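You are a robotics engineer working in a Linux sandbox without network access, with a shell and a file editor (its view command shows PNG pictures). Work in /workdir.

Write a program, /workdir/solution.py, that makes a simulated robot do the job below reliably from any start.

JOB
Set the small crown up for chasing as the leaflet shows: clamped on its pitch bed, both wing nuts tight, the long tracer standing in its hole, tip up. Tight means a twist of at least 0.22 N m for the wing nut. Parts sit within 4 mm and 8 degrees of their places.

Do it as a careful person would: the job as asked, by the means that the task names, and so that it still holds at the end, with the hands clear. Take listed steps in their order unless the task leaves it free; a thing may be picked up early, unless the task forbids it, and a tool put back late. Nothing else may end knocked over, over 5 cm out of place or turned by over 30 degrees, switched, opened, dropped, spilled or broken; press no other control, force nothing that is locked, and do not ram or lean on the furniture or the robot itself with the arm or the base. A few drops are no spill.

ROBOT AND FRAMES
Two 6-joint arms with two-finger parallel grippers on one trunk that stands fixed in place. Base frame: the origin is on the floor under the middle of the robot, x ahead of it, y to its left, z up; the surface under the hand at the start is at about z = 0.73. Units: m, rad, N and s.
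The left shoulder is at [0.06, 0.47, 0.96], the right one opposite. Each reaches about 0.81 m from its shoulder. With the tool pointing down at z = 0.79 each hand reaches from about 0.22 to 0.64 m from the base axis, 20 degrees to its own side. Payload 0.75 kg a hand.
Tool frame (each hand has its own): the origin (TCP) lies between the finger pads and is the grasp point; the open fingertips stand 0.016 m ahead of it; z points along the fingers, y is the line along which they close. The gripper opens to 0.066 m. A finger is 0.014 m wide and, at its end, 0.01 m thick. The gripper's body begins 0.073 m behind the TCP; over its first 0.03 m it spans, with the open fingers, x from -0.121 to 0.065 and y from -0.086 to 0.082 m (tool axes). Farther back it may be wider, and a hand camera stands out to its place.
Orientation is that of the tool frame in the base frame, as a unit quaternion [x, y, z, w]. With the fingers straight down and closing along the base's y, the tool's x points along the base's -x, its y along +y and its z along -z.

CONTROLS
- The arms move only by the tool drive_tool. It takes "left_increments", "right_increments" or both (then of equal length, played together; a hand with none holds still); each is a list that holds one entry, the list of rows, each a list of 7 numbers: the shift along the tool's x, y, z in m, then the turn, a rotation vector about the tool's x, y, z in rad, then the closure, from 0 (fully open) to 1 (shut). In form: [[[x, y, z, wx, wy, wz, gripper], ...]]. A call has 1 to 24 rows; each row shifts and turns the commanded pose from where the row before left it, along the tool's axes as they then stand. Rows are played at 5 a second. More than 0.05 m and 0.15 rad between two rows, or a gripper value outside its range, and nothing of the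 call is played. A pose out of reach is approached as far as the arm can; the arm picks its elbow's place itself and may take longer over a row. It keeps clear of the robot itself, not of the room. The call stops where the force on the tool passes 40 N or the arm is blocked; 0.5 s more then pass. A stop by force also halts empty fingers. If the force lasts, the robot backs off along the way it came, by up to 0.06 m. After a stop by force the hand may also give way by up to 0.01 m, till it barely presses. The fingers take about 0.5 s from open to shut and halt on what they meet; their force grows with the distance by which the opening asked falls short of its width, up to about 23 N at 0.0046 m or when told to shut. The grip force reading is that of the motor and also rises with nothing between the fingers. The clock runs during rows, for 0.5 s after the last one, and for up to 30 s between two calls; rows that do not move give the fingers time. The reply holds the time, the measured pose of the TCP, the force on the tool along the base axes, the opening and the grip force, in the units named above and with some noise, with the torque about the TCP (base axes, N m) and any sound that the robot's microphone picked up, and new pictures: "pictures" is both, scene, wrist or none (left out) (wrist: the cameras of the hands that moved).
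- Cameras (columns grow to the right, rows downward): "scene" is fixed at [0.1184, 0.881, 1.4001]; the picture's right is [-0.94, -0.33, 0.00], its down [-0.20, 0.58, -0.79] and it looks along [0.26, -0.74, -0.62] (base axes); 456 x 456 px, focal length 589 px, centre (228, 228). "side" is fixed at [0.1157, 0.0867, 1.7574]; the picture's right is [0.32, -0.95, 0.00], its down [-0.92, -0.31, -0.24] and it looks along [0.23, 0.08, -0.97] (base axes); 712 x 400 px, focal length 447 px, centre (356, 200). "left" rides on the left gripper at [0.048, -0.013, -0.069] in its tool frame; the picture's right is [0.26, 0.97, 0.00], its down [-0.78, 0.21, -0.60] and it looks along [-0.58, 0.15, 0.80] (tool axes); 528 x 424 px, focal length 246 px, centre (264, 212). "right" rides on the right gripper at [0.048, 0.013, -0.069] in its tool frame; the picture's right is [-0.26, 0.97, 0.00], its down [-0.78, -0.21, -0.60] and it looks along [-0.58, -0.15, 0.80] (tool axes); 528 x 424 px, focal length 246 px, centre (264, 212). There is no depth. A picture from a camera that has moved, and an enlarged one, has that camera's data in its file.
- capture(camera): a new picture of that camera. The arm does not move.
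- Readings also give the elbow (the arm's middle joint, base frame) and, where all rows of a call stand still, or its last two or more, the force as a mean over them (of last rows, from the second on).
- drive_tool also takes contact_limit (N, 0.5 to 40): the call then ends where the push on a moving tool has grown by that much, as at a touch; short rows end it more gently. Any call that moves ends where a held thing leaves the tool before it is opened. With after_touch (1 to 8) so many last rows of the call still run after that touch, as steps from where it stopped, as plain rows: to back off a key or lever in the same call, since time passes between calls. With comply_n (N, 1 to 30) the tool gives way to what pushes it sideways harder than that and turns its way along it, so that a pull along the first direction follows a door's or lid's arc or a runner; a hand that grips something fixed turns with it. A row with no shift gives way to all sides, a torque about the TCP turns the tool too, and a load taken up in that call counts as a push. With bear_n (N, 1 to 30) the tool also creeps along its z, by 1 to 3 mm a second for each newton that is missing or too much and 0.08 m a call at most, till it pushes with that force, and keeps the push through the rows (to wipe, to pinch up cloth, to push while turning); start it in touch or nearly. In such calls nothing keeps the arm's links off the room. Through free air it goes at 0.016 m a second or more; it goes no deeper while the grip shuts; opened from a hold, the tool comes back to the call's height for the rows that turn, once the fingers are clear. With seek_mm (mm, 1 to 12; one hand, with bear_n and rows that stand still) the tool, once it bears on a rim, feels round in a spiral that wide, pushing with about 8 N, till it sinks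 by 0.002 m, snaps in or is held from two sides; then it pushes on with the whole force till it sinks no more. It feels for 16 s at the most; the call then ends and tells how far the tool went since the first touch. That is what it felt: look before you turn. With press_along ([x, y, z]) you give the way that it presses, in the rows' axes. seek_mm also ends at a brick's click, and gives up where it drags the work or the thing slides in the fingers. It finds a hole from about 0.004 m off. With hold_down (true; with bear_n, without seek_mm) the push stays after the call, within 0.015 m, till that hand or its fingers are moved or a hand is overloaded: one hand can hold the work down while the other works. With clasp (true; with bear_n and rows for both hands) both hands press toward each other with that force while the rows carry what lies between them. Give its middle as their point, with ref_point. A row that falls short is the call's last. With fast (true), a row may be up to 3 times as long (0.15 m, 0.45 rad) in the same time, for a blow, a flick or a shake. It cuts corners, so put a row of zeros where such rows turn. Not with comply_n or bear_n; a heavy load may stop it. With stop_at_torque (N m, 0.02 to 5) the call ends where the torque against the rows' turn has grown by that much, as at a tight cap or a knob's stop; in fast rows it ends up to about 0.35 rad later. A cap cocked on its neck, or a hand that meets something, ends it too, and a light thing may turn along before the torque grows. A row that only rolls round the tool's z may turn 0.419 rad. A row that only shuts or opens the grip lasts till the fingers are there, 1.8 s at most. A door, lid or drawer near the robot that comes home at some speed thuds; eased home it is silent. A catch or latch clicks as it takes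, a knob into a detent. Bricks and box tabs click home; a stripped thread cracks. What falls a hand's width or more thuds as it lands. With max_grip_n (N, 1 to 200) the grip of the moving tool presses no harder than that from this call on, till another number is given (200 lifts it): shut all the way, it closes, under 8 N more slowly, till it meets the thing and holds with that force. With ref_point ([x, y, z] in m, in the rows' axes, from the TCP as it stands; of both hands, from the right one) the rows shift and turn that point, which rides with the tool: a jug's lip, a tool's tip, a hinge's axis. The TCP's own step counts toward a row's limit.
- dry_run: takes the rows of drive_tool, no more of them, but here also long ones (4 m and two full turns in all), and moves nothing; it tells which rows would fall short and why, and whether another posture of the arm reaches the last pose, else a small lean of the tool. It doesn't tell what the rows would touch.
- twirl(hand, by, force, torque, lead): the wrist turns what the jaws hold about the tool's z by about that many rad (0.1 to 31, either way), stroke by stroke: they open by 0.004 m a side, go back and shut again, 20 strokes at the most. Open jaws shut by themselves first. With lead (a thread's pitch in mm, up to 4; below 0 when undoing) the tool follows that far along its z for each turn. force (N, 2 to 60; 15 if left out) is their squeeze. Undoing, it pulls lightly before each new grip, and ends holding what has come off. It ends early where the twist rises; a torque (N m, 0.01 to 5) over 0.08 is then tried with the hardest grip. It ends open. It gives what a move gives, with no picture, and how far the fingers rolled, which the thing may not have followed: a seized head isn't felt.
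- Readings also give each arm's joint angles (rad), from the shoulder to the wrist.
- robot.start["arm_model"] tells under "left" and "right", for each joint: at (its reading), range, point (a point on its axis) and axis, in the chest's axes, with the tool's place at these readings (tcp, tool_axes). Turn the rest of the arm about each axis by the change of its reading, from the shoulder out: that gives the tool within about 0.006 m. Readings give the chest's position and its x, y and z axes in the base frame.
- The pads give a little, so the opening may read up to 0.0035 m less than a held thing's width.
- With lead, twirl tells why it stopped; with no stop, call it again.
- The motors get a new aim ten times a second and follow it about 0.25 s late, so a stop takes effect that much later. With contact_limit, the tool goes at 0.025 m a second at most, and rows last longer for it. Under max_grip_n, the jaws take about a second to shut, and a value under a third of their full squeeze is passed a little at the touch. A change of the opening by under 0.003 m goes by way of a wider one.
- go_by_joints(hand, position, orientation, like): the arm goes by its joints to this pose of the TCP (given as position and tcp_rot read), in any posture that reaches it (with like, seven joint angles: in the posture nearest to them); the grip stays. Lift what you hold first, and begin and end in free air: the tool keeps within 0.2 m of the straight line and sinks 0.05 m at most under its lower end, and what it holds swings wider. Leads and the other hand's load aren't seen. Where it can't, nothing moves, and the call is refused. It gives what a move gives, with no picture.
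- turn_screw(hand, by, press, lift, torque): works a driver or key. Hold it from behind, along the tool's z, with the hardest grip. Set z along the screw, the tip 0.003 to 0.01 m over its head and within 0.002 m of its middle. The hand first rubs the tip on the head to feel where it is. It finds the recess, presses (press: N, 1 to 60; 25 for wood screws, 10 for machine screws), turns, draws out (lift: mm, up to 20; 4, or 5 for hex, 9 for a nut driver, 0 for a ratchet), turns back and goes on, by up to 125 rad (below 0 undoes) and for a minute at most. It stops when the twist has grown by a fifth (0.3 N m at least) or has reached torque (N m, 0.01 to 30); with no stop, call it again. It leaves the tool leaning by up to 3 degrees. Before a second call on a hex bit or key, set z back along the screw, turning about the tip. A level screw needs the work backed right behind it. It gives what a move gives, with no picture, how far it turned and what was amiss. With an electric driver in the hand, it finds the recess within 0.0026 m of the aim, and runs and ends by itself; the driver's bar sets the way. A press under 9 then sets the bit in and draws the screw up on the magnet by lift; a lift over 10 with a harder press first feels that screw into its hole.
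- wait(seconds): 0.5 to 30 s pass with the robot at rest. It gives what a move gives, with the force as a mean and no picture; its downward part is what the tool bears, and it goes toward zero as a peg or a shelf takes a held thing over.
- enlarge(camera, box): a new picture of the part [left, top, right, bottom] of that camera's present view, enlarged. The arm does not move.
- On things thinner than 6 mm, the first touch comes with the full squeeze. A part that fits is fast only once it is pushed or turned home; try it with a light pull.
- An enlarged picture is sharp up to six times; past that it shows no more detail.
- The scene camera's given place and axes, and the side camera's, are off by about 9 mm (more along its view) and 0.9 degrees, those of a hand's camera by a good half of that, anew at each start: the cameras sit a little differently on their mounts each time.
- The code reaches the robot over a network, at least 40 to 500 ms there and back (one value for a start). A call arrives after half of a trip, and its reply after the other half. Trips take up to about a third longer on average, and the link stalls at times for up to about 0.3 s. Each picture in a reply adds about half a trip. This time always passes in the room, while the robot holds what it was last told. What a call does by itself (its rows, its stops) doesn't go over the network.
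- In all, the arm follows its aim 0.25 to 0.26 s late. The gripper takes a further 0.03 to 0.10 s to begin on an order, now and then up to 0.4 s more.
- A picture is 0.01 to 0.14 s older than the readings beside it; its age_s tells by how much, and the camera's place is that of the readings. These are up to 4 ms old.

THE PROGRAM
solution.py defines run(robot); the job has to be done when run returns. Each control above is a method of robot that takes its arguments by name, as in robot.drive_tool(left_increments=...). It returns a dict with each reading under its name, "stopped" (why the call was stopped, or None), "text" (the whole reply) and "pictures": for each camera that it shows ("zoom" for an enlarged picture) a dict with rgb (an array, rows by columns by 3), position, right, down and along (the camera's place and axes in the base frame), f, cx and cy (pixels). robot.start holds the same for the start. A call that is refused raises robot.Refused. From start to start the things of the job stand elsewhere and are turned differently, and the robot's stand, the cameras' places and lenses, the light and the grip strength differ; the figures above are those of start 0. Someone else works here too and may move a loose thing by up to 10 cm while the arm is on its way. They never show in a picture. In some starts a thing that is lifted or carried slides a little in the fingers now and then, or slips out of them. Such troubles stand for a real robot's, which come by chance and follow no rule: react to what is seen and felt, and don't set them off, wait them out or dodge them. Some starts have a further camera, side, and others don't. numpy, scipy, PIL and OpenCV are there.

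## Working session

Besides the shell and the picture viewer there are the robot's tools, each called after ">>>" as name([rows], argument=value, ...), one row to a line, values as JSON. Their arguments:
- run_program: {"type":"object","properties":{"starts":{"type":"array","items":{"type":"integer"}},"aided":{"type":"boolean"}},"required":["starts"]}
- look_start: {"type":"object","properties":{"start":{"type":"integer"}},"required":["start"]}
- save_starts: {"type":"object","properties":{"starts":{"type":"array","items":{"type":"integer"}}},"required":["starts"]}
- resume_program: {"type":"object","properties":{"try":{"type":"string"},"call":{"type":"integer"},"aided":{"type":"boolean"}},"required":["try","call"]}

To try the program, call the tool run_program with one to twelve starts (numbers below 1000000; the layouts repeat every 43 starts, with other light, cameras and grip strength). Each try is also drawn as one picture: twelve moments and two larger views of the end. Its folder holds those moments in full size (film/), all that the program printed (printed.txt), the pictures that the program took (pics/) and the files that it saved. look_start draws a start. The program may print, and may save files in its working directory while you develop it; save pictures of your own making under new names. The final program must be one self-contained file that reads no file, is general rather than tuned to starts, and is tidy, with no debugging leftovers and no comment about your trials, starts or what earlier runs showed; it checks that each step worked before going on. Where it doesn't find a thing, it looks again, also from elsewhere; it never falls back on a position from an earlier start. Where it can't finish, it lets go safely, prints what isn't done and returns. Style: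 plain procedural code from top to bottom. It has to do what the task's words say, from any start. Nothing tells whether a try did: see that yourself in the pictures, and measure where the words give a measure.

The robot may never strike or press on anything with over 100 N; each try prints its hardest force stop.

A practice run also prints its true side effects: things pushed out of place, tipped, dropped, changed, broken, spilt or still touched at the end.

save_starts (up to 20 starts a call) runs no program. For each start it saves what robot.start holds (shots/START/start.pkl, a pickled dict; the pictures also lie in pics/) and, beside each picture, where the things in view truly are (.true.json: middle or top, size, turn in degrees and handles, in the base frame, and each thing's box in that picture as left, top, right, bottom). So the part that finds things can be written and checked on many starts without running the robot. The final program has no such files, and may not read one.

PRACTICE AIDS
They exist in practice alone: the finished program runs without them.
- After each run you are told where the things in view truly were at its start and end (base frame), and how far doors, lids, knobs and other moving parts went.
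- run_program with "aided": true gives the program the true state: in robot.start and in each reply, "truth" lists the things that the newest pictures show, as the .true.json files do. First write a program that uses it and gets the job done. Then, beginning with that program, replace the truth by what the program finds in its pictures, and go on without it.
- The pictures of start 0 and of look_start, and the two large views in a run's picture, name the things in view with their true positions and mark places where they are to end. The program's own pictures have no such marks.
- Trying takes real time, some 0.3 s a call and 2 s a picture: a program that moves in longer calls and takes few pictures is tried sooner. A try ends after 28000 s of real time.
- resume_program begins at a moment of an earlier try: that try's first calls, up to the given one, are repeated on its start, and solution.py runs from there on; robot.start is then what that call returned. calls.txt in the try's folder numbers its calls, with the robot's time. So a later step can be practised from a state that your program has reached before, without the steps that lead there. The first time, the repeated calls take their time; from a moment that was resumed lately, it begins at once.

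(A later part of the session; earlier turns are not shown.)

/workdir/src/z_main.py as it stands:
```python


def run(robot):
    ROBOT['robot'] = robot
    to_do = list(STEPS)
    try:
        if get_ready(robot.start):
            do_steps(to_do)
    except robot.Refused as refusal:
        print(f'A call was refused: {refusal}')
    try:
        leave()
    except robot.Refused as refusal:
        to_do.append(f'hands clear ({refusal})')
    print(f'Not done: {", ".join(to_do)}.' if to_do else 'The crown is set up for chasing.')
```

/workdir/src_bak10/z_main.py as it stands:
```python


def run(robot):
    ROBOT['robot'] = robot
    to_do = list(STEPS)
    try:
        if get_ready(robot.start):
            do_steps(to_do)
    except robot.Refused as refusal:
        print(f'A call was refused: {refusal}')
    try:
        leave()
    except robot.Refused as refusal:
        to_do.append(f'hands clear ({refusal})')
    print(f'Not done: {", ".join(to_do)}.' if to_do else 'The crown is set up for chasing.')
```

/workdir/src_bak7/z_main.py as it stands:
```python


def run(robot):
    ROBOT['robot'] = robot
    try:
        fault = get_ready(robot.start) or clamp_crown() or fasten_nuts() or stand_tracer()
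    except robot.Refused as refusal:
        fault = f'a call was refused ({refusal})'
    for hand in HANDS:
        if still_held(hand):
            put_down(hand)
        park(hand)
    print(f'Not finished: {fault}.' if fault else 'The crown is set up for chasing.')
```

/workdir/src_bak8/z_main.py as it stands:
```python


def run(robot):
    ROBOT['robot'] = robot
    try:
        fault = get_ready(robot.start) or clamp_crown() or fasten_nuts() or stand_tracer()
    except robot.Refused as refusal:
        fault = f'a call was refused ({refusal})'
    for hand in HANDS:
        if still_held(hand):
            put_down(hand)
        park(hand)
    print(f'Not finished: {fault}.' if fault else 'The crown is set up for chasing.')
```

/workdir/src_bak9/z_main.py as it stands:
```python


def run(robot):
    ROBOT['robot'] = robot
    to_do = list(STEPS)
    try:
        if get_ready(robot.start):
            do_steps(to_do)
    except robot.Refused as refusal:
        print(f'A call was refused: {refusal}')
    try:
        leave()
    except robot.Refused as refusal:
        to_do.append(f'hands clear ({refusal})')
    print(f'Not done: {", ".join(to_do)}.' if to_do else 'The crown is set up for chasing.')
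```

>>> run_program(starts=[63,65,46,92,95,100,105,109,111,112,113,115], aided=true)

```text
start 63: the program ran to its end; ended at 1145 s after 716 calls; force stops 0; side effects: none; picture: runs/048_start63/film.png
truly, at the start (base frame, m): pitch bed middle [0.581, 0.412, 0.76], turned 108.0 degrees; small pitch-filled crown middle [0.427, 0.347, 0.78], turned 0.0 degrees; clamp bar middle [0.456, -0.248, 0.752], turned 93.0 degrees; long tracer middle [0.6, -0.183, 0.764], turned -90.0 degrees; wing nut middle [0.609, -0.222, 0.756], turned -1.0 degrees; wing nut middle [0.357, -0.123, 0.756], turned 169.0 degrees; chasing clamp middle [0.467, 0.102, 0.807], turned -90.0 degrees; grey work board middle [0.502, 0.102, 0.747], turned -90.0 degrees
truly, at the end (base frame, m): pitch bed middle [0.468, 0.127, 0.784], turned -90.0 degrees; small pitch-filled crown middle [0.468, 0.121, 0.815], turned 0.0 degrees; clamp bar middle [0.468, 0.147, 0.852], turned 90.0 degrees; long tracer middle [0.468, 0.016, 0.803], turned -88.0 degrees; wing nut middle [0.4, 0.148, 0.871], turned 159.0 degrees; wing nut middle [0.536, 0.148, 0.871], turned 135.0 degrees; blue name plate middle [0.467, 0.605, 0.766], turned -90.0 degrees; red name plate middle [0.515, 0.605, 0.766], turned -90.0 degrees; plate block middle [0.515, 0.605, 0.74], turned -90.0 degrees; yellow name plate middle [0.563, 0.605, 0.766], turned -90.0 degrees
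RESULT OK calls 716 t 1145.1

start 65: the program ran to its end; ended at 1153 s after 755 calls; force stops 0; side effects: none; picture: runs/048_start65/film.png
truly, at the start (base frame, m): pitch bed middle [0.553, 0.235, 0.76], turned 90.0 degrees; small pitch-filled crown middle [0.377, 0.297, 0.78], turned 0.0 degrees; clamp bar middle [0.376, -0.29, 0.752], turned 91.0 degrees; long tracer middle [0.55, -0.233, 0.764], turned -90.0 degrees; wing nut middle [0.41, -0.101, 0.756], turned -165.0 degrees; wing nut middle [0.544, -0.28, 0.756], turned -50.0 degrees; chasing clamp middle [0.417, 0.052, 0.807], turned -90.0 degrees; grey work board middle [0.452, 0.052, 0.747], turned -90.0 degrees
truly, at the end (base frame, m): pitch bed middle [0.418, 0.078, 0.784], turned -90.0 degrees; small pitch-filled crown middle [0.418, 0.072, 0.815], turned 0.0 degrees; clamp bar middle [0.417, 0.099, 0.852], turned -90.0 degrees; long tracer middle [0.418, -0.033, 0.803], turned -90.0 degrees; wing nut middle [0.485, 0.098, 0.871], turned -173.0 degrees; wing nut middle [0.349, 0.098, 0.871], turned -117.0 degrees; blue name plate middle [0.417, 0.555, 0.766], turned -90.0 degrees; red name plate middle [0.465, 0.555, 0.766], turned -90.0 degrees; yellow name plate middle [0.513, 0.555, 0.766], turned -90.0 degrees; plate block middle [0.465, 0.555, 0.74], turned -90.0 degrees
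RESULT OK calls 755 t 1152.9

start 46: the program ran to its end; ended at 1059 s after 752 calls; force stops 0; side effects: none; picture: runs/048_start46/film.png
truly, at the start (base frame, m): pitch bed middle [0.498, 0.236, 0.76], turned 175.0 degrees; small pitch-filled crown middle [0.377, 0.297, 0.78], turned 0.0 degrees; clamp bar middle [0.437, -0.138, 0.761], turned -90.0 degrees; long tracer middle [0.55, -0.233, 0.764], turned -90.0 degrees; wing nut middle [0.356, -0.27, 0.756], turned 34.0 degrees; wing nut middle [0.621, -0.103, 0.756], turned -128.0 degrees; chasing clamp middle [0.417, 0.052, 0.807], turned -90.0 degrees; grey work board middle [0.452, 0.052, 0.747], turned -90.0 degrees
truly, at the end (base frame, m): pitch bed middle [0.417, 0.077, 0.784], turned -90.0 degrees; small pitch-filled crown middle [0.417, 0.071, 0.815], turned 0.0 degrees; clamp bar middle [0.417, 0.099, 0.852], turned -90.0 degrees; long tracer middle [0.417, -0.033, 0.803], turned -91.0 degrees; wing nut middle [0.349, 0.098, 0.871], turned 133.0 degrees; wing nut middle [0.485, 0.098, 0.871], turned 170.0 degrees; red name plate middle [0.465, 0.555, 0.766], turned -90.0 degrees; yellow name plate middle [0.513, 0.555, 0.766], turned -90.0 degrees; plate block middle [0.465, 0.555, 0.74], turned -90.0 degrees
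RESULT OK calls 752 t 1058.8

start 92: the program ran to its end; ended at 1285 s after 758 calls; force stops 0; side effects: none; picture: runs/048_start92/film.png
truly, at the start (base frame, m): pitch bed middle [0.5, 0.349, 0.76], turned -144.0 degrees; small pitch-filled crown middle [0.377, 0.297, 0.78], turned 0.0 degrees; clamp bar middle [0.474, -0.274, 0.752], turned -83.0 degrees; long tracer middle [0.55, -0.233, 0.764], turned -90.0 degrees; wing nut middle [0.472, -0.188, 0.756], turned -98.0 degrees; wing nut middle [0.598, 0.005, 0.756], turned -15.0 degrees; chasing clamp middle [0.417, 0.052, 0.807], turned -90.0 degrees; grey work board middle [0.452, 0.052, 0.747], turned -90.0 degrees
truly, at the end (base frame, m): pitch bed middle [0.417, 0.077, 0.784], turned -91.0 degrees; small pitch-filled crown middle [0.417, 0.071, 0.815], turned 0.0 degrees; clamp bar middle [0.418, 0.098, 0.852], turned -90.0 degrees; long tracer middle [0.417, -0.033, 0.803], turned -92.0 degrees; wing nut middle [0.349, 0.098, 0.871], turned 41.0 degrees; wing nut middle [0.485, 0.098, 0.871], turned -27.0 degrees; blue name plate middle [0.417, 0.555, 0.766], turned -90.0 degrees; red name plate middle [0.465, 0.555, 0.766], turned -90.0 degrees; yellow name plate middle [0.513, 0.555, 0.766], turned -90.0 degrees; plate block middle [0.465, 0.555, 0.74], turned -90.0 degrees
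RESULT OK calls 758 t 1284.5

start 95: the program ran to its end; ended at 1067 s after 768 calls; force stops 0; side effects: none; picture: runs/048_start95/film.png
truly, at the start (base frame, m): pitch bed middle [0.526, 0.148, 0.76], turned 165.0 degrees; small pitch-filled crown middle [0.377, 0.197, 0.78], turned 0.0 degrees; clamp bar middle [0.572, -0.18, 0.752], turned 153.0 degrees; long tracer middle [0.55, -0.333, 0.764], turned -90.0 degrees; wing nut middle [0.32, -0.254, 0.756], turned -23.0 degrees; wing nut middle [0.301, -0.364, 0.756], turned 7.0 degrees; chasing clamp middle [0.417, -0.048, 0.807], turned -90.0 degrees; grey work board middle [0.452, -0.048, 0.747], turned -90.0 degrees
truly, at the end (base frame, m): pitch bed middle [0.418, -0.023, 0.784], turned -90.0 degrees; small pitch-filled crown middle [0.418, -0.029, 0.815], turned -1.0 degrees; clamp bar middle [0.417, -0.002, 0.852], turned 90.0 degrees; long tracer middle [0.417, -0.134, 0.803], turned -90.0 degrees; wing nut middle [0.485, -0.002, 0.871], turned 141.0 degrees; wing nut middle [0.349, -0.002, 0.871], turned -22.0 degrees; red name plate middle [0.465, 0.455, 0.766], turned -90.0 degrees; yellow name plate middle [0.513, 0.455, 0.766], turned -90.0 degrees; plate block middle [0.465, 0.455, 0.74], turned -90.0 degrees
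RESULT OK calls 768 t 1066.5

start 100: the program ran to its end; ended at 1031 s after 698 calls; force stops 0; side effects: none; picture: runs/048_start100/film.png
truly, at the start (base frame, m): pitch bed middle [0.533, 0.158, 0.76], turned -95.0 degrees; small pitch-filled crown middle [0.327, 0.447, 0.78], turned 0.0 degrees; clamp bar middle [0.41, -0.026, 0.756], turned -94.0 degrees; long tracer middle [0.5, -0.083, 0.764], turned -90.0 degrees; wing nut middle [0.294, -0.052, 0.756], turned -105.0 degrees; wing nut middle [0.323, -0.179, 0.741], turned 26.0 degrees; chasing clamp middle [0.367, 0.202, 0.807], turned -90.0 degrees; grey work board middle [0.402, 0.202, 0.747], turned -90.0 degrees; leaflet middle [0.721, 0.131, 0.863], turned -93.0 degrees
truly, at the end (base frame, m): pitch bed middle [0.367, 0.226, 0.784], turned -90.0 degrees; small pitch-filled crown middle [0.367, 0.221, 0.815], turned -1.0 degrees; clamp bar middle [0.367, 0.248, 0.852], turned -90.0 degrees; long tracer middle [0.367, 0.117, 0.803], turned -91.0 degrees; wing nut middle [0.435, 0.248, 0.871], turned -24.0 degrees; wing nut middle [0.299, 0.248, 0.871], turned 164.0 degrees; chasing clamp middle [0.367, 0.202, 0.807], turned -90.0 degrees; grey work board middle [0.402, 0.202, 0.747], turned -90.0 degrees; leaflet middle [0.721, 0.131, 0.863], turned -93.0 degrees; blue work board middle [0.545, 0.202, 0.487], turned -90.0 degrees
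RESULT OK calls 698 t 1030.4

start 105: the program ran to its end; ended at 1114 s after 792 calls; force stops 0; side effects: none; picture: runs/048_start105/film.png
truly, at the start (base frame, m): pitch bed middle [0.522, 0.246, 0.76], turned 41.0 degrees; small pitch-filled crown middle [0.327, 0.247, 0.78], turned 0.0 degrees; clamp bar middle [0.367, -0.263, 0.756], turned 141.0 degrees; long tracer middle [0.5, -0.283, 0.764], turned -90.0 degrees; wing nut middle [0.506, -0.159, 0.756], turned 81.0 degrees; wing nut middle [0.373, -0.387, 0.738], turned 35.0 degrees; chasing clamp middle [0.367, 0.002, 0.807], turned -90.0 degrees; grey work board middle [0.402, 0.002, 0.747], turned -90.0 degrees
truly, at the end (base frame, m): pitch bed middle [0.367, 0.027, 0.784], turned -90.0 degrees; small pitch-filled crown middle [0.366, 0.021, 0.815], turned -1.0 degrees; clamp bar middle [0.368, 0.048, 0.852], turned -90.0 degrees; long tracer middle [0.368, -0.083, 0.803], turned -89.0 degrees; wing nut middle [0.435, 0.048, 0.871], turned 94.0 degrees; wing nut middle [0.299, 0.048, 0.871], turned -20.0 degrees; yellow name plate middle [0.463, 0.505, 0.766], turned -90.0 degrees; plate block middle [0.415, 0.505, 0.74], turned -90.0 degrees; divider middle [0.615, 0.478, 0.768], turned -90.0 degrees; blue checked cloth middle [0.454, 0.681, 0.747]; divider middle [0.615, 0.522, 0.768], turned -90.0 degrees; slotted block middle [0.615, 0.5, 0.74], turned -90.0 degrees
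RESULT OK calls 792 t 1114.2

start 109: the program ran to its end; ended at 980 s after 739 calls; force stops 0; side effects: none; picture: runs/048_start109/film.png
truly, at the start (base frame, m): pitch bed middle [0.447, 0.125, 0.76], turned -38.0 degrees; small pitch-filled crown middle [0.327, 0.147, 0.78], turned 0.0 degrees; clamp bar middle [0.362, -0.449, 0.752], turned -97.0 degrees; long tracer middle [0.5, -0.383, 0.764], turned -90.0 degrees; wing nut middle [0.382, -0.245, 0.756], turned 176.0 degrees; wing nut middle [0.582, -0.383, 0.756], turned -101.0 degrees; chasing clamp middle [0.367, -0.098, 0.807], turned -90.0 degrees; grey work board middle [0.402, -0.098, 0.747], turned -90.0 degrees; leaflet middle [0.717, -0.139, 0.863], turned -89.0 degrees; blue name plate middle [0.367, 0.405, 0.766], turned -90.0 degrees; red name plate middle [0.415, 0.405, 0.766], turned -90.0 degrees; yellow name plate middle [0.463, 0.405, 0.766], turned -90.0 degrees; plate block middle [0.415, 0.405, 0.74], turned -90.0 degrees
truly, at the end (base frame, m): pitch bed middle [0.368, -0.074, 0.784], turned -90.0 degrees; small pitch-filled crown middle [0.367, -0.08, 0.815], turned -1.0 degrees; clamp bar middle [0.367, -0.053, 0.852], turned 90.0 degrees; long tracer middle [0.366, -0.184, 0.803], turned 90.0 degrees; wing nut middle [0.435, -0.052, 0.871], turned 69.0 degrees; wing nut middle [0.299, -0.052, 0.871], turned 158.0 degrees; blue name plate middle [0.367, 0.405, 0.766], turned -90.0 degrees; red name plate middle [0.415, 0.405, 0.766], turned -90.0 degrees; yellow name plate middle [0.463, 0.405, 0.766], turned -90.0 degrees; plate block middle [0.415, 0.405, 0.74], turned -90.0 degrees; blue checked cloth middle [0.454, 0.581, 0.747]; divider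 middle [0.615, 0.422, 0.768], turned -90.0 degrees; divider middle [0.615, 0.378, 0.768], turned -90.0 degrees; slotted block middle [0.615, 0.4, 0.74], turned -90.0 degrees; chasing clamp middle [0.367, -0.098, 0.807], turned -90.0 degrees
RESULT OK calls 739 t 979.9

start 111: the program ran to its end; ended at 1105 s after 702 calls; force stops 0; side effects: none; picture: runs/048_start111/film.png
truly, at the start (base frame, m): pitch bed middle [0.535, 0.238, 0.76], turned -151.0 degrees; small pitch-filled crown middle [0.377, 0.197, 0.78], turned 0.0 degrees; clamp bar middle [0.545, -0.161, 0.752], turned 1.0 degrees; long tracer middle [0.55, -0.333, 0.764], turned -90.0 degrees; wing nut middle [0.313, -0.219, 0.756], turned -90.0 degrees; wing nut middle [0.38, -0.446, 0.738], turned -3.0 degrees; chasing clamp middle [0.417, -0.048, 0.807], turned -90.0 degrees; grey work board middle [0.452, -0.048, 0.747], turned -90.0 degrees; blue name plate middle [0.417, 0.455, 0.766], turned -90.0 degrees
truly, at the end (base frame, m): pitch bed middle [0.418, -0.023, 0.784], turned -90.0 degrees; small pitch-filled crown middle [0.417, -0.029, 0.815], turned -1.0 degrees; clamp bar middle [0.417, -0.002, 0.852], turned -90.0 degrees; long tracer middle [0.417, -0.133, 0.803], turned -90.0 degrees; wing nut middle [0.485, -0.002, 0.871], turned -69.0 degrees; wing nut middle [0.349, -0.002, 0.871], turned -18.0 degrees; blue name plate middle [0.417, 0.455, 0.766], turned -90.0 degrees; red name plate middle [0.465, 0.455, 0.766], turned -90.0 degrees; yellow name plate middle [0.513, 0.455, 0.766], turned -90.0 degrees; plate block middle [0.465, 0.455, 0.74], turned -90.0 degrees; blue checked cloth middle [0.503, 0.631, 0.747]; divider middle [0.665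, 0.428, 0.768], turned -90.0 degrees; divider middle [0.665, 0.472, 0.768], turned -90.0 degrees
RESULT OK calls 702 t 1104.8

start 112: the program ran to its end; ended at 983 s after 679 calls; force stops 0; side effects: none; picture: runs/048_start112/film.png
truly, at the start (base frame, m): pitch bed middle [0.448, 0.238, 0.76], turned 21.0 degrees; small pitch-filled crown middle [0.327, 0.247, 0.78], turned 0.0 degrees; clamp bar middle [0.529, -0.093, 0.752], turned 30.0 degrees; long tracer middle [0.5, -0.283, 0.764], turned -90.0 degrees; wing nut middle [0.415, -0.242, 0.756], turned -62.0 degrees; wing nut middle [0.276, -0.296, 0.756], turned 175.0 degrees; chasing clamp middle [0.367, 0.002, 0.807], turned -90.0 degrees; grey work board middle [0.402, 0.002, 0.747], turned -90.0 degrees; blue name plate middle [0.367, 0.505, 0.766], turned -90.0 degrees; red name plate middle [0.415, 0.505, 0.766], turned -90.0 degrees; yellow name plate middle [0.463, 0.505, 0.766], turned -90.0 degrees; plate block middle [0.415, 0.505, 0.74], turned -90.0 degrees; leaflet middle [0.728, -0.02, 0.863], turned -91.0 degrees; divider middle [0.615, 0.478, 0.768], turned -90.0 degrees
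truly, at the end (base frame, m): pitch bed middle [0.374, 0.009, 0.784], turned -95.0 degrees; small pitch-filled crown middle [0.373, 0.003, 0.815], turned -4.0 degrees; clamp bar middle [0.376, 0.031, 0.852], turned -95.0 degrees; long tracer middle [0.364, -0.099, 0.803], turned -95.0 degrees; wing nut middle [0.443, 0.025, 0.871], turned 149.0 degrees; wing nut middle [0.308, 0.037, 0.871], turned 10.0 degrees; blue name plate middle [0.367, 0.505, 0.766], turned -90.0 degrees; red name plate middle [0.415, 0.505, 0.766], turned -90.0 degrees; yellow name plate middle [0.463, 0.505, 0.766], turned -90.0 degrees; plate block middle [0.415, 0.505, 0.74], turned -90.0 degrees; divider middle [0.615, 0.478, 0.768], turned -90.0 degrees; blue checked cloth middle [0.454, 0.681, 0.747]; divider middle [0.615, 0.522, 0.768], turned -90.0 degrees; slotted block middle [0.615, 0.5, 0.74], turned -90.0 degrees
RESULT OK calls 679 t 983.1

start 113: the program ran to its end; ended at 1289 s after 878 calls; force stops 0; side effects: none; picture: runs/048_start113/film.png
truly, at the start (base frame, m): pitch bed middle [0.431, 0.237, 0.76], turned 178.0 degrees; small pitch-filled crown middle [0.327, 0.247, 0.78], turned 0.0 degrees; clamp bar middle [0.342, -0.259, 0.752], turned 57.0 degrees; long tracer middle [0.5, -0.283, 0.764], turned -90.0 degrees; wing nut middle [0.539, -0.247, 0.756], turned 176.0 degrees; wing nut middle [0.498, -0.113, 0.756], turned -74.0 degrees; chasing clamp middle [0.367, 0.002, 0.807], turned -90.0 degrees; grey work board middle [0.402, 0.002, 0.747], turned -90.0 degrees
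truly, at the end (base frame, m): pitch bed middle [0.368, 0.027, 0.784], turned -90.0 degrees; small pitch-filled crown middle [0.367, 0.021, 0.815], turned -1.0 degrees; clamp bar middle [0.368, 0.049, 0.852], turned -90.0 degrees; long tracer middle [0.367, -0.083, 0.803], turned -90.0 degrees; wing nut middle [0.299, 0.048, 0.871], turned -84.0 degrees; wing nut middle [0.435, 0.048, 0.871], turned -61.0 degrees; blue name plate middle [0.367, 0.505, 0.766], turned -90.0 degrees; red name plate middle [0.415, 0.505, 0.766], turned -90.0 degrees; yellow name plate middle [0.463, 0.505, 0.766], turned -90.0 degrees; plate block middle [0.415, 0.505, 0.74], turned -90.0 degrees; divider middle [0.615, 0.478, 0.768], turned -90.0 degrees; blue checked cloth middle [0.453, 0.681, 0.747]; divider middle [0.615, 0.522, 0.768], turned -90.0 degrees; slotted block middle [0.615, 0.5, 0.74], turned -90.0 degrees
RESULT OK calls 878 t 1289.2

start 115: the program ran to its end; ended at 1007 s after 707 calls; force stops 0; side effects: none; picture: runs/048_start115/film.png
truly, at the start (base frame, m): pitch bed middle [0.471, 0.37, 0.76], turned -165.0 degrees; small pitch-filled crown middle [0.327, 0.297, 0.78], turned 0.0 degrees; clamp bar middle [0.387, -0.138, 0.761], turned -90.0 degrees; long tracer middle [0.5, -0.233, 0.764], turned -90.0 degrees; wing nut middle [0.457, -0.198, 0.756], turned -27.0 degrees; wing nut middle [0.281, -0.265, 0.756], turned -171.0 degrees; chasing clamp middle [0.367, 0.052, 0.807], turned -90.0 degrees; grey work board middle [0.402, 0.052, 0.747], turned -90.0 degrees
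truly, at the end (base frame, m): pitch bed middle [0.366, 0.077, 0.784], turned -90.0 degrees; small pitch-filled crown middle [0.366, 0.071, 0.815], turned 0.0 degrees; clamp bar middle [0.368, 0.098, 0.852], turned -90.0 degrees; long tracer middle [0.367, -0.033, 0.803], turned -90.0 degrees; wing nut middle [0.435, 0.098, 0.871], turned -29.0 degrees; wing nut middle [0.299, 0.098, 0.871], turned 126.0 degrees; blue name plate middle [0.367, 0.555, 0.766], turned -90.0 degrees; red name plate middle [0.415, 0.555, 0.766], turned -90.0 degrees; yellow name plate middle [0.463, 0.555, 0.766], turned -90.0 degrees; plate block middle [0.415, 0.555, 0.74], turned -90.0 degrees; divider middle [0.615, 0.528, 0.768], turned -90.0 degrees; divider middle [0.615, 0.572, 0.768], turned -90.0 degrees; slotted block middle [0.615, 0.55, 0.74], turned -90.0 degrees; blue checked cloth middle [0.454, 0.731, 0.747]
RESULT OK calls 707 t 1007.3
```

```bash
cd /workdir; for d in runs/048_*; do echo == $d; grep -E "FAIL|LOST|wiggle|BACK|MOVED|DRAG|None" $d/dev.txt | cut -c1-150; done; echo; sed -n '/SEAT bar/,$p' runs/048_start112/dev.txt | cut -c1-190 | grep -v "held True\|sight"
```

```text
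== runs/048_start100
#698  TRAVEL FAILED left [-39.1 223.4 311.9] [-4.7 -5.6  0.7] [ 0.15 -0.35  1.95  0.    1.45  0.15] no route
== runs/048_start105
== runs/048_start109
#92  confirm bed FAIL s0.14 moved [ 3.9 -9.3  0.1] [ 0.2 -0.1 -0.3] T[141 190  15] y-121.0 t0
#92  TAKE FAILED bed 0.0662
== runs/048_start111
#690    wiggle sank 7.0 [-0.5, -1.2, 1.8]
== runs/048_start112
#650  check_clamp MOVED [  4.1 -17.4   0. ] [-0.  -0.  -5.2] [([0.371, -0.015, 0.807], -95.0)]
== runs/048_start113
#66  confirm bed FAIL s0.10 moved [  1.8 -12.   -0.2] [ 0.  -0.1 -1.3] T[119 166  15] y177.0 t0
#66  TAKE FAILED bed 0.0659
#683  put_down BACK
#717  put_down BACK
#751  put_down BACK
#785  put_down BACK
== runs/048_start115
== runs/048_start46
#447  confirm nut FAIL s0.01 moved [-0.7 -6.7  0.1] [0.  0.  0.5] T[  18 -348   11] y58.0 t0
#447  TAKE FAILED nut 0.0572
== runs/048_start63
== runs/048_start65
#739    wiggle sank 9.3 [-1.9, -1.8, 1.5]
== runs/048_start92
#66  confirm bed FAIL s0.33 moved [  8.4 -12.8  -2.8] [-2.3  2.6  0.4] T[ 54 256  15] y-142.0 t0
#66  TAKE FAILED bed 0.066
== runs/048_start95
#133   held FAIL s0.36 moved [0. 0. 0.] [0. 0. 0.] gap 0.0556 at [ 3.3 26.3 68.5] [-0.3 -0.4  0.4] T[-0.8 -0.6 11.5] y-89.0 t2
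#135  put_down BACK
#137   held FAIL s0.41 moved [0. 0. 0.] [0. 0. 0.] gap 0.0556 at [ 61.7 211.   43.7] [  0.3  -0.3 -29.6] T[-1.4 -0.1 11.7] y-120.0 t2
#754    wiggle sank 6.1 [-1.5, -2.3, 0.9]

#179 SEAT bar right t 317.9
CK bar call 179
#179 plan nut ('right', 'g37 w17 l20>20', '[ 68.   46.  122.5] [   0.    0. -120.]', True, 5.0) 0.1s
#182  confirm nut True s0.59 moved [ 0.3 -0.1  0.1] [-0.4 -0.2 -0. ] T[0.7 0.2 0.6] y-62.0 t0
#191   lower 8 [-1.4 -0.6 -1.8] [0.2 0.4 0. ] F [-1.0, -0.7, 3.2]
#211   lower 12 [ 0.2 -0.   2. ] [0.6 0.  0.2] F [-6.7, -7.2, -4.6]
#217  confirm nut True s0.61 moved [-0.8 -0.7  1.1] [-0.1 -0.3  0.4] T[-0.9 -0.7  1.6] y-119.0 t0
#217 SEAT nut right t 355.8
CK nut call 217
#219     see True s0.76 [ 68.   45.7 122.8] [-0.3  0.5 60.5] T[0.  0.  0.8] y-119.0 t0
#229    stroke 2 [-0.3 -0.8 -1.3] tips [161 128 131 158] tw 0.05 see True s0.76 [ 67.9  46.  122.3] [ -0.3   0.3 106.7] T[0.  0.  0.3] y106.0 t0
#242    stroke 5 [ 0.5 -0.1 -2.6] tips [158 127 130 158] tw 0.03 see True s0.76 [ 68.1  46.1 122. ] [ -0.2   0.2 108.8] T[ 0.   0.  -0.1] y-71.0 t0
#255    stroke 5 [-0.4 -0.9 -3.7] tips [159 123 128 154] tw 0.05 see True s0.73 [ 68.   46.  121.4] [ -0.4   0.1 107.6] T[0.  0.  0.3] y107.0 t0
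#268    stroke 2 [-0.4 -0.5  0.5] tips [154 129 130 160] tw 0.09 see True s0.76 [ 67.8  46.1 121.3] [ -0.4   0.4 110.3] T[0.  0.  1.2] y-70.0 t0
#280    stroke 4 [-0.1 -1.3  0.4] tips [162 130 133 161] tw -0.00 see True s0.76 [ 68.2  45.7 120.3] [ -0.3   0.4 112.9] T[0.  0.  0.2] y113.0 t0
#295    stroke 7 [ 0.4  0.1 -1.1] tips [160 128 131 166] tw 0.04 see True s0.73 [ 67.7  46.  119.3] [ -0.5   0.3 110.8] T[0.  0.  0.2] y-70.0 t0
#310    stroke 2 [ 0.2 -0.1 -3.9] tips [166 124 128 144] tw 0.10 see True s0.73 [ 67.9  46.1 118.8] [ -0.3   0.3 111.8] T[0.  0.  0.7] y112.0 t0
#323    stroke 5 [ 0.   0.2 -5.2] tips [148 124 126 149] tw 0.01 see True s0.74 [ 68.2  46.1 118.3] [ -0.4   0.3 111.2] T[0.  0.  0.2] y-69.0 t0
#334    stroke 3 [-0.7 -0.2 -0.8] tips [149 129 128 148] tw 0.03 see True s0.76 [ 68.1  46.1 117.3] [ -0.5   0.4 114. ] T[0.  0.  0.3] y114.0 t0
#345    stroke 3 [ 0.5 -1.4 -0.8] tips [147 123 126 150] tw 0.04 see True s0.74 [ 68.1  45.7 115.4] [ -0.5   0.3 111.8] T[ 0.   0.  -1.6] y-69.0 t0
#359    stroke 5 [ 0.7 -0.8 -3. ] tips [144 120 123 148] tw -0.01 see True s0.77 [ 67.8  46.5 116.7] [ -0.4  -0.1 108.3] T[0.  0.  0.6] y107.0 t0
#371    stroke 4 [-0.4 -0.5 -2.4] tips [149 129 129 161] tw 0.06 see True s0.74 [ 68.   45.7 116. ] [ -0.4  -0.2 111.2] T[0.  0.  0.9] y-69.0 t0
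  [381 drive_tool] STOP stopped in row 18 (right hand): the torque grew by the amount asked; the commanded pose is now the measured one
  [383 drive_tool] STOP stopped in row 1 (right hand): the held thing left the tool; the commanded pose is now the measured one
#386    stroke 5 [ 0.1 -1.  -2.8] tips [159 127 130 131 165] tw 0.54 see True s0.74 [ 67.5  46.2 115.6] [  0.2   0.4 163.1] T[0.  0.  0.6] y163.0 t0
#386 TIGHTEN nut True t 598.6
CK tight_nut call 386
#386 plan other nut ('right', 'g31 w17 l10>10', '[-68.   46.  122.5] [ 0.  0. 30.]', True, 4.4) 0.1s
#391  confirm other nut True s0.74 moved [0.3 0.1 0.7] [0.1 0.1 0. ] T[1.  0.2 0.3] y175.0 t0
#399   lower 7 [-1.9  0.3  0.4] [0.4 0.6 0.1] F [-0.9, -0.8, 2.9]
#418   lower 10 [-0.4  0.   1.7] [-0.  -0.1 -0.1] F [-2.1, -5.0, 4.6]
#424  confirm other nut True s0.70 moved [-0.2 -0.2  0.5] [   0.4    0.2 -177.4] T[-0.2 -0.2  1. ] y33.0 t0
#424 SEAT other nut right t 639.7
CK other_nut call 424
#426     see True s0.70 [-68.   45.9 122.6] [ 0.2 -0.1 32. ] T[0.  0.  0.5] y33.0 t0
#439    stroke 4 [-0.1 -1.3 -3. ] tips [166 128 130 154] tw 0.04 see True s0.75 [-68.1  46.  121.3] [ -0.1   0.5 129. ] T[ 0.   0.  -0.8] y129.0 t0
#450    stroke 3 [-0.1 -0.7  0.8] tips [152 130 133 158] tw 0.05 see True s0.74 [-68.1  46.1 120.3] [ -0.1   0.4 129.5] T[ 0.   0.  -0.7] y-51.0 t0
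#462    stroke 4 [-0.3 -0.2  0.4] tips [159 129 129 150] tw 0.04 see True s0.76 [-68.7  45.8 120.4] [  0.3   0.5 129.5] T[0.  0.  0.3] y129.0 t0
#475    stroke 5 [-0.5  0.  -1.9] tips [152 128 128 155] tw 0.08 see True s0.76 [-68.3  46.  119.3] [  0.1   0.4 129.2] T[ 0.   0.  -0.7] y-51.0 t0
#488    stroke 5 [-0.5 -0.4 -2.4] tips [155 127 126 155] tw -0.01 see True s0.77 [-68.2  46.1 118.4] [  0.1   0.2 128.9] T[ 0.   0.  -0.6] y128.0 t0
#502    stroke 1 [ 0.7  0.9 -0.2] tips [157 126 125 154] tw 0.07 see True s0.75 [-68.2  46.2 117.7] [  0.1   0.3 129.5] T[ 0.   0.  -0.3] y-51.0 t0
#515    stroke 5 [ 0.1 -0.   0.2] tips [154 125 127 154] tw 0.06 see True s0.76 [-68.2  46.1 116.9] [  0.1   0.5 130.3] T[ 0.   0.  -1.2] y130.0 t0
#526    stroke 3 [ 0.  -0.3  0.6] tips [152 125 125 152] tw 0.04 see True s0.76 [-68.2  46.1 116.3] [  0.    0.4 129. ] T[ 0.   0.  -0.8] y-52.0 t0
#539    stroke 5 [-0.2 -0.5 -1.1] tips [156 124 124 155] tw 0.02 see True s0.75 [-67.8  46.1 115.5] [  0.    0.4 130.7] T[ 0.   0.  -1.6] y130.0 t0
#552    stroke 4 [-0.1 -0.3 -2.2] tips [156 121 123 154] tw 0.01 see True s0.76 [-68.1  46.5 115. ] [  0.    0.7 129.4] T[ 0.   0.  -1.1] y-51.0 t0
#565    stroke 4 [ 0.8 -1.7  0.2] tips [153 124 125 154] tw 0.04 see True s0.77 [-68.5  46.3 114.5] [  0.2   0.5 130.6] T[ 0.   0.  -0.5] y130.0 t0
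  [574 drive_tool] STOP stopped in row 6 (right hand): the torque grew by the amount asked; the commanded pose is now the measured one
  [576 drive_tool] STOP stopped in row 1 (right hand): the held thing left the tool; the commanded pose is now the measured one
#579    stroke 3 [-0.9 -1.7 -3.9] tips [154 118 118 118 161] tw 0.43 see True s0.74 [-68.4  45.8 114.2] [ 0.1 -0.5 15.1] T[ 0.   0.  -0.8] y15.0 t0
#579 TIGHTEN other nut True t 870.2
CK tight_other_nut call 579
#582     see True s0.75 [ 67.7  46.  114.9] [ -0.    0.2 163.2] T[ 0.   0.  -0.2] y163.0 t0
  [590 drive_tool] STOP stopped in row 8 (right hand): the torque grew by the amount asked; the commanded pose is now the measured one
#596    stroke 3 [-0.1  0.5  0.4] tips [156 127 126 128 163] tw 0.36 see True s0.70 [ 67.2  45.3 114.8] [ -0.1   0.2 154.5] T[ 0.   0.  -0.3] y154.0 t0
#596 TIGHTEN nut True t 889.3
CK tight_nut call 596
#596 plan tracer ('right', 'g22 w9 l1>0', '[-30.  -85.   36.5] [30. 90.  0.]', False, 12.2) 1.4s
#601  confirm tracer True s0.67 moved [ 0.4 -0.3 -0. ] [-0.4  0.   0. ] T[ 0.5 -0.1  0.7] y-90.0 t90
#609   lower 7 [-0.8 -0.5 -1.7] [0.1 0.  0.2] F [-2.4, 0.6, 2.8]
#613  put_down 
#628   lower 11 [0.5 0.9 1.5] [-0.1 -0.1 -0. ] F [-0.3, -0.8, 7.5]
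#630 plan tracer ('right', 'g42 w9 l50>40', '[  0.  -85.   58.3] [0. 0. 0.]', True, 7.1) 1.5s
#633  confirm tracer True s0.74 moved [-1.8  1.1 -0.2] [-0.3 -1.   0.4] T[ 0.4  0.  -0.7] y-120.0 t90
#641   lower 7 [-0.4 -0.1  0.7] [ 0.1 -0.1 -0.2] F [-3.4, -3.0, 2.5]
#650  check_clamp MOVED [  4.1 -17.4   0. ] [-0.  -0.  -5.2] [([0.371, -0.015, 0.807], -95.0)]
#672   lower 18 [1.5 0.6 1.7] [-0.2 -0.9 -0. ] F [-3.9, -4.0, 10.6]
#678  confirm tracer True s0.70 moved [-0.7  0.3  0.2] [  -0.5    0.3 -180. ] T[-1.2 -0.8  0.7] y-95.0 t0
#678 SEAT tracer right t 977.1
CK tracer call 678
RESULT OK calls 679 t 983.1
```

```bash
cd /workdir; ls; cat build.sh; wc -l src/*.py; ls runs | tail -20
```

```text
an1.py
an10.py
an11.py
an12.py
an13.py
an14.py
an15.py
an16.py
an17.py
an18.py
an19.py
an2.py
an20.py
an21.py
an22.py
an23.py
an24.py
an25.py
an26.py
an27.py
an28.py
an29.py
an3.py
an30.py
an31.py
an32.py
an33.py
an34.py
an35.py
an36.py
an37.py
an38.py
an39.py
an4.py
an40.py
an41.py
an42.py
an43.py
an44.py
an45.py
an46.py
an47.py
an48.py
an49.py
an5.py
an50.py
an51.py
an52.py
an53.py
an54.py
an55.py
an56.py
an57.py
an58.py
an59.py
an6.py
an60.py
an61.py
an62.py
an63.py
an64.py
an65.py
an7.py
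an8.py
an9.py
ba.py
bad1.pkl
build.sh
cams.pkl
col.pkl
cs.pkl
dev.py
devlib.py
e1.py
e_.py
ed.py
exp
exp1.py
exp2.py
fit0.py
kin.py
mont.py
o.txt
o1.txt
o2.txt
pics
plan_a.txt
plan_b.txt
plot.py
refine.py
runs
shots
solution.py
src
src_bak10
src_bak5
src_bak6
src_bak7
src_bak8
src_bak9
start0
tab.py
tab2.py
vis0.py
vw.py
#!/bin/bash
# usage: build.sh [main file]
cd /workdir; cat src/[a-y]_*.py ${@:-src/z_main.py} > solution.py
python3 -c "import ast;ast.parse(open('solution.py').read())" && wc -l solution.py
  149 src/a_geometry.py
   37 src/b_things.py
   96 src/c_fit.py
  144 src/d_arm.py
   81 src/e_room.py
  227 src/f_move.py
  200 src/g_look.py
  107 src/h_parts.py
  334 src/i_find.py
  152 src/j_plan.py
  244 src/k_handle.py
  116 src/l_nuts.py
   50 src/y_job.py
   15 src/z_main.py
 1952 total
046_start55
046_start58
046_start60
046_start63
046_start65
047_start45
047_start58
047_start63
048_start100
048_start105
048_start109
048_start111
048_start112
048_start113
048_start115
048_start46
048_start63
048_start65
048_start92
048_start95
```

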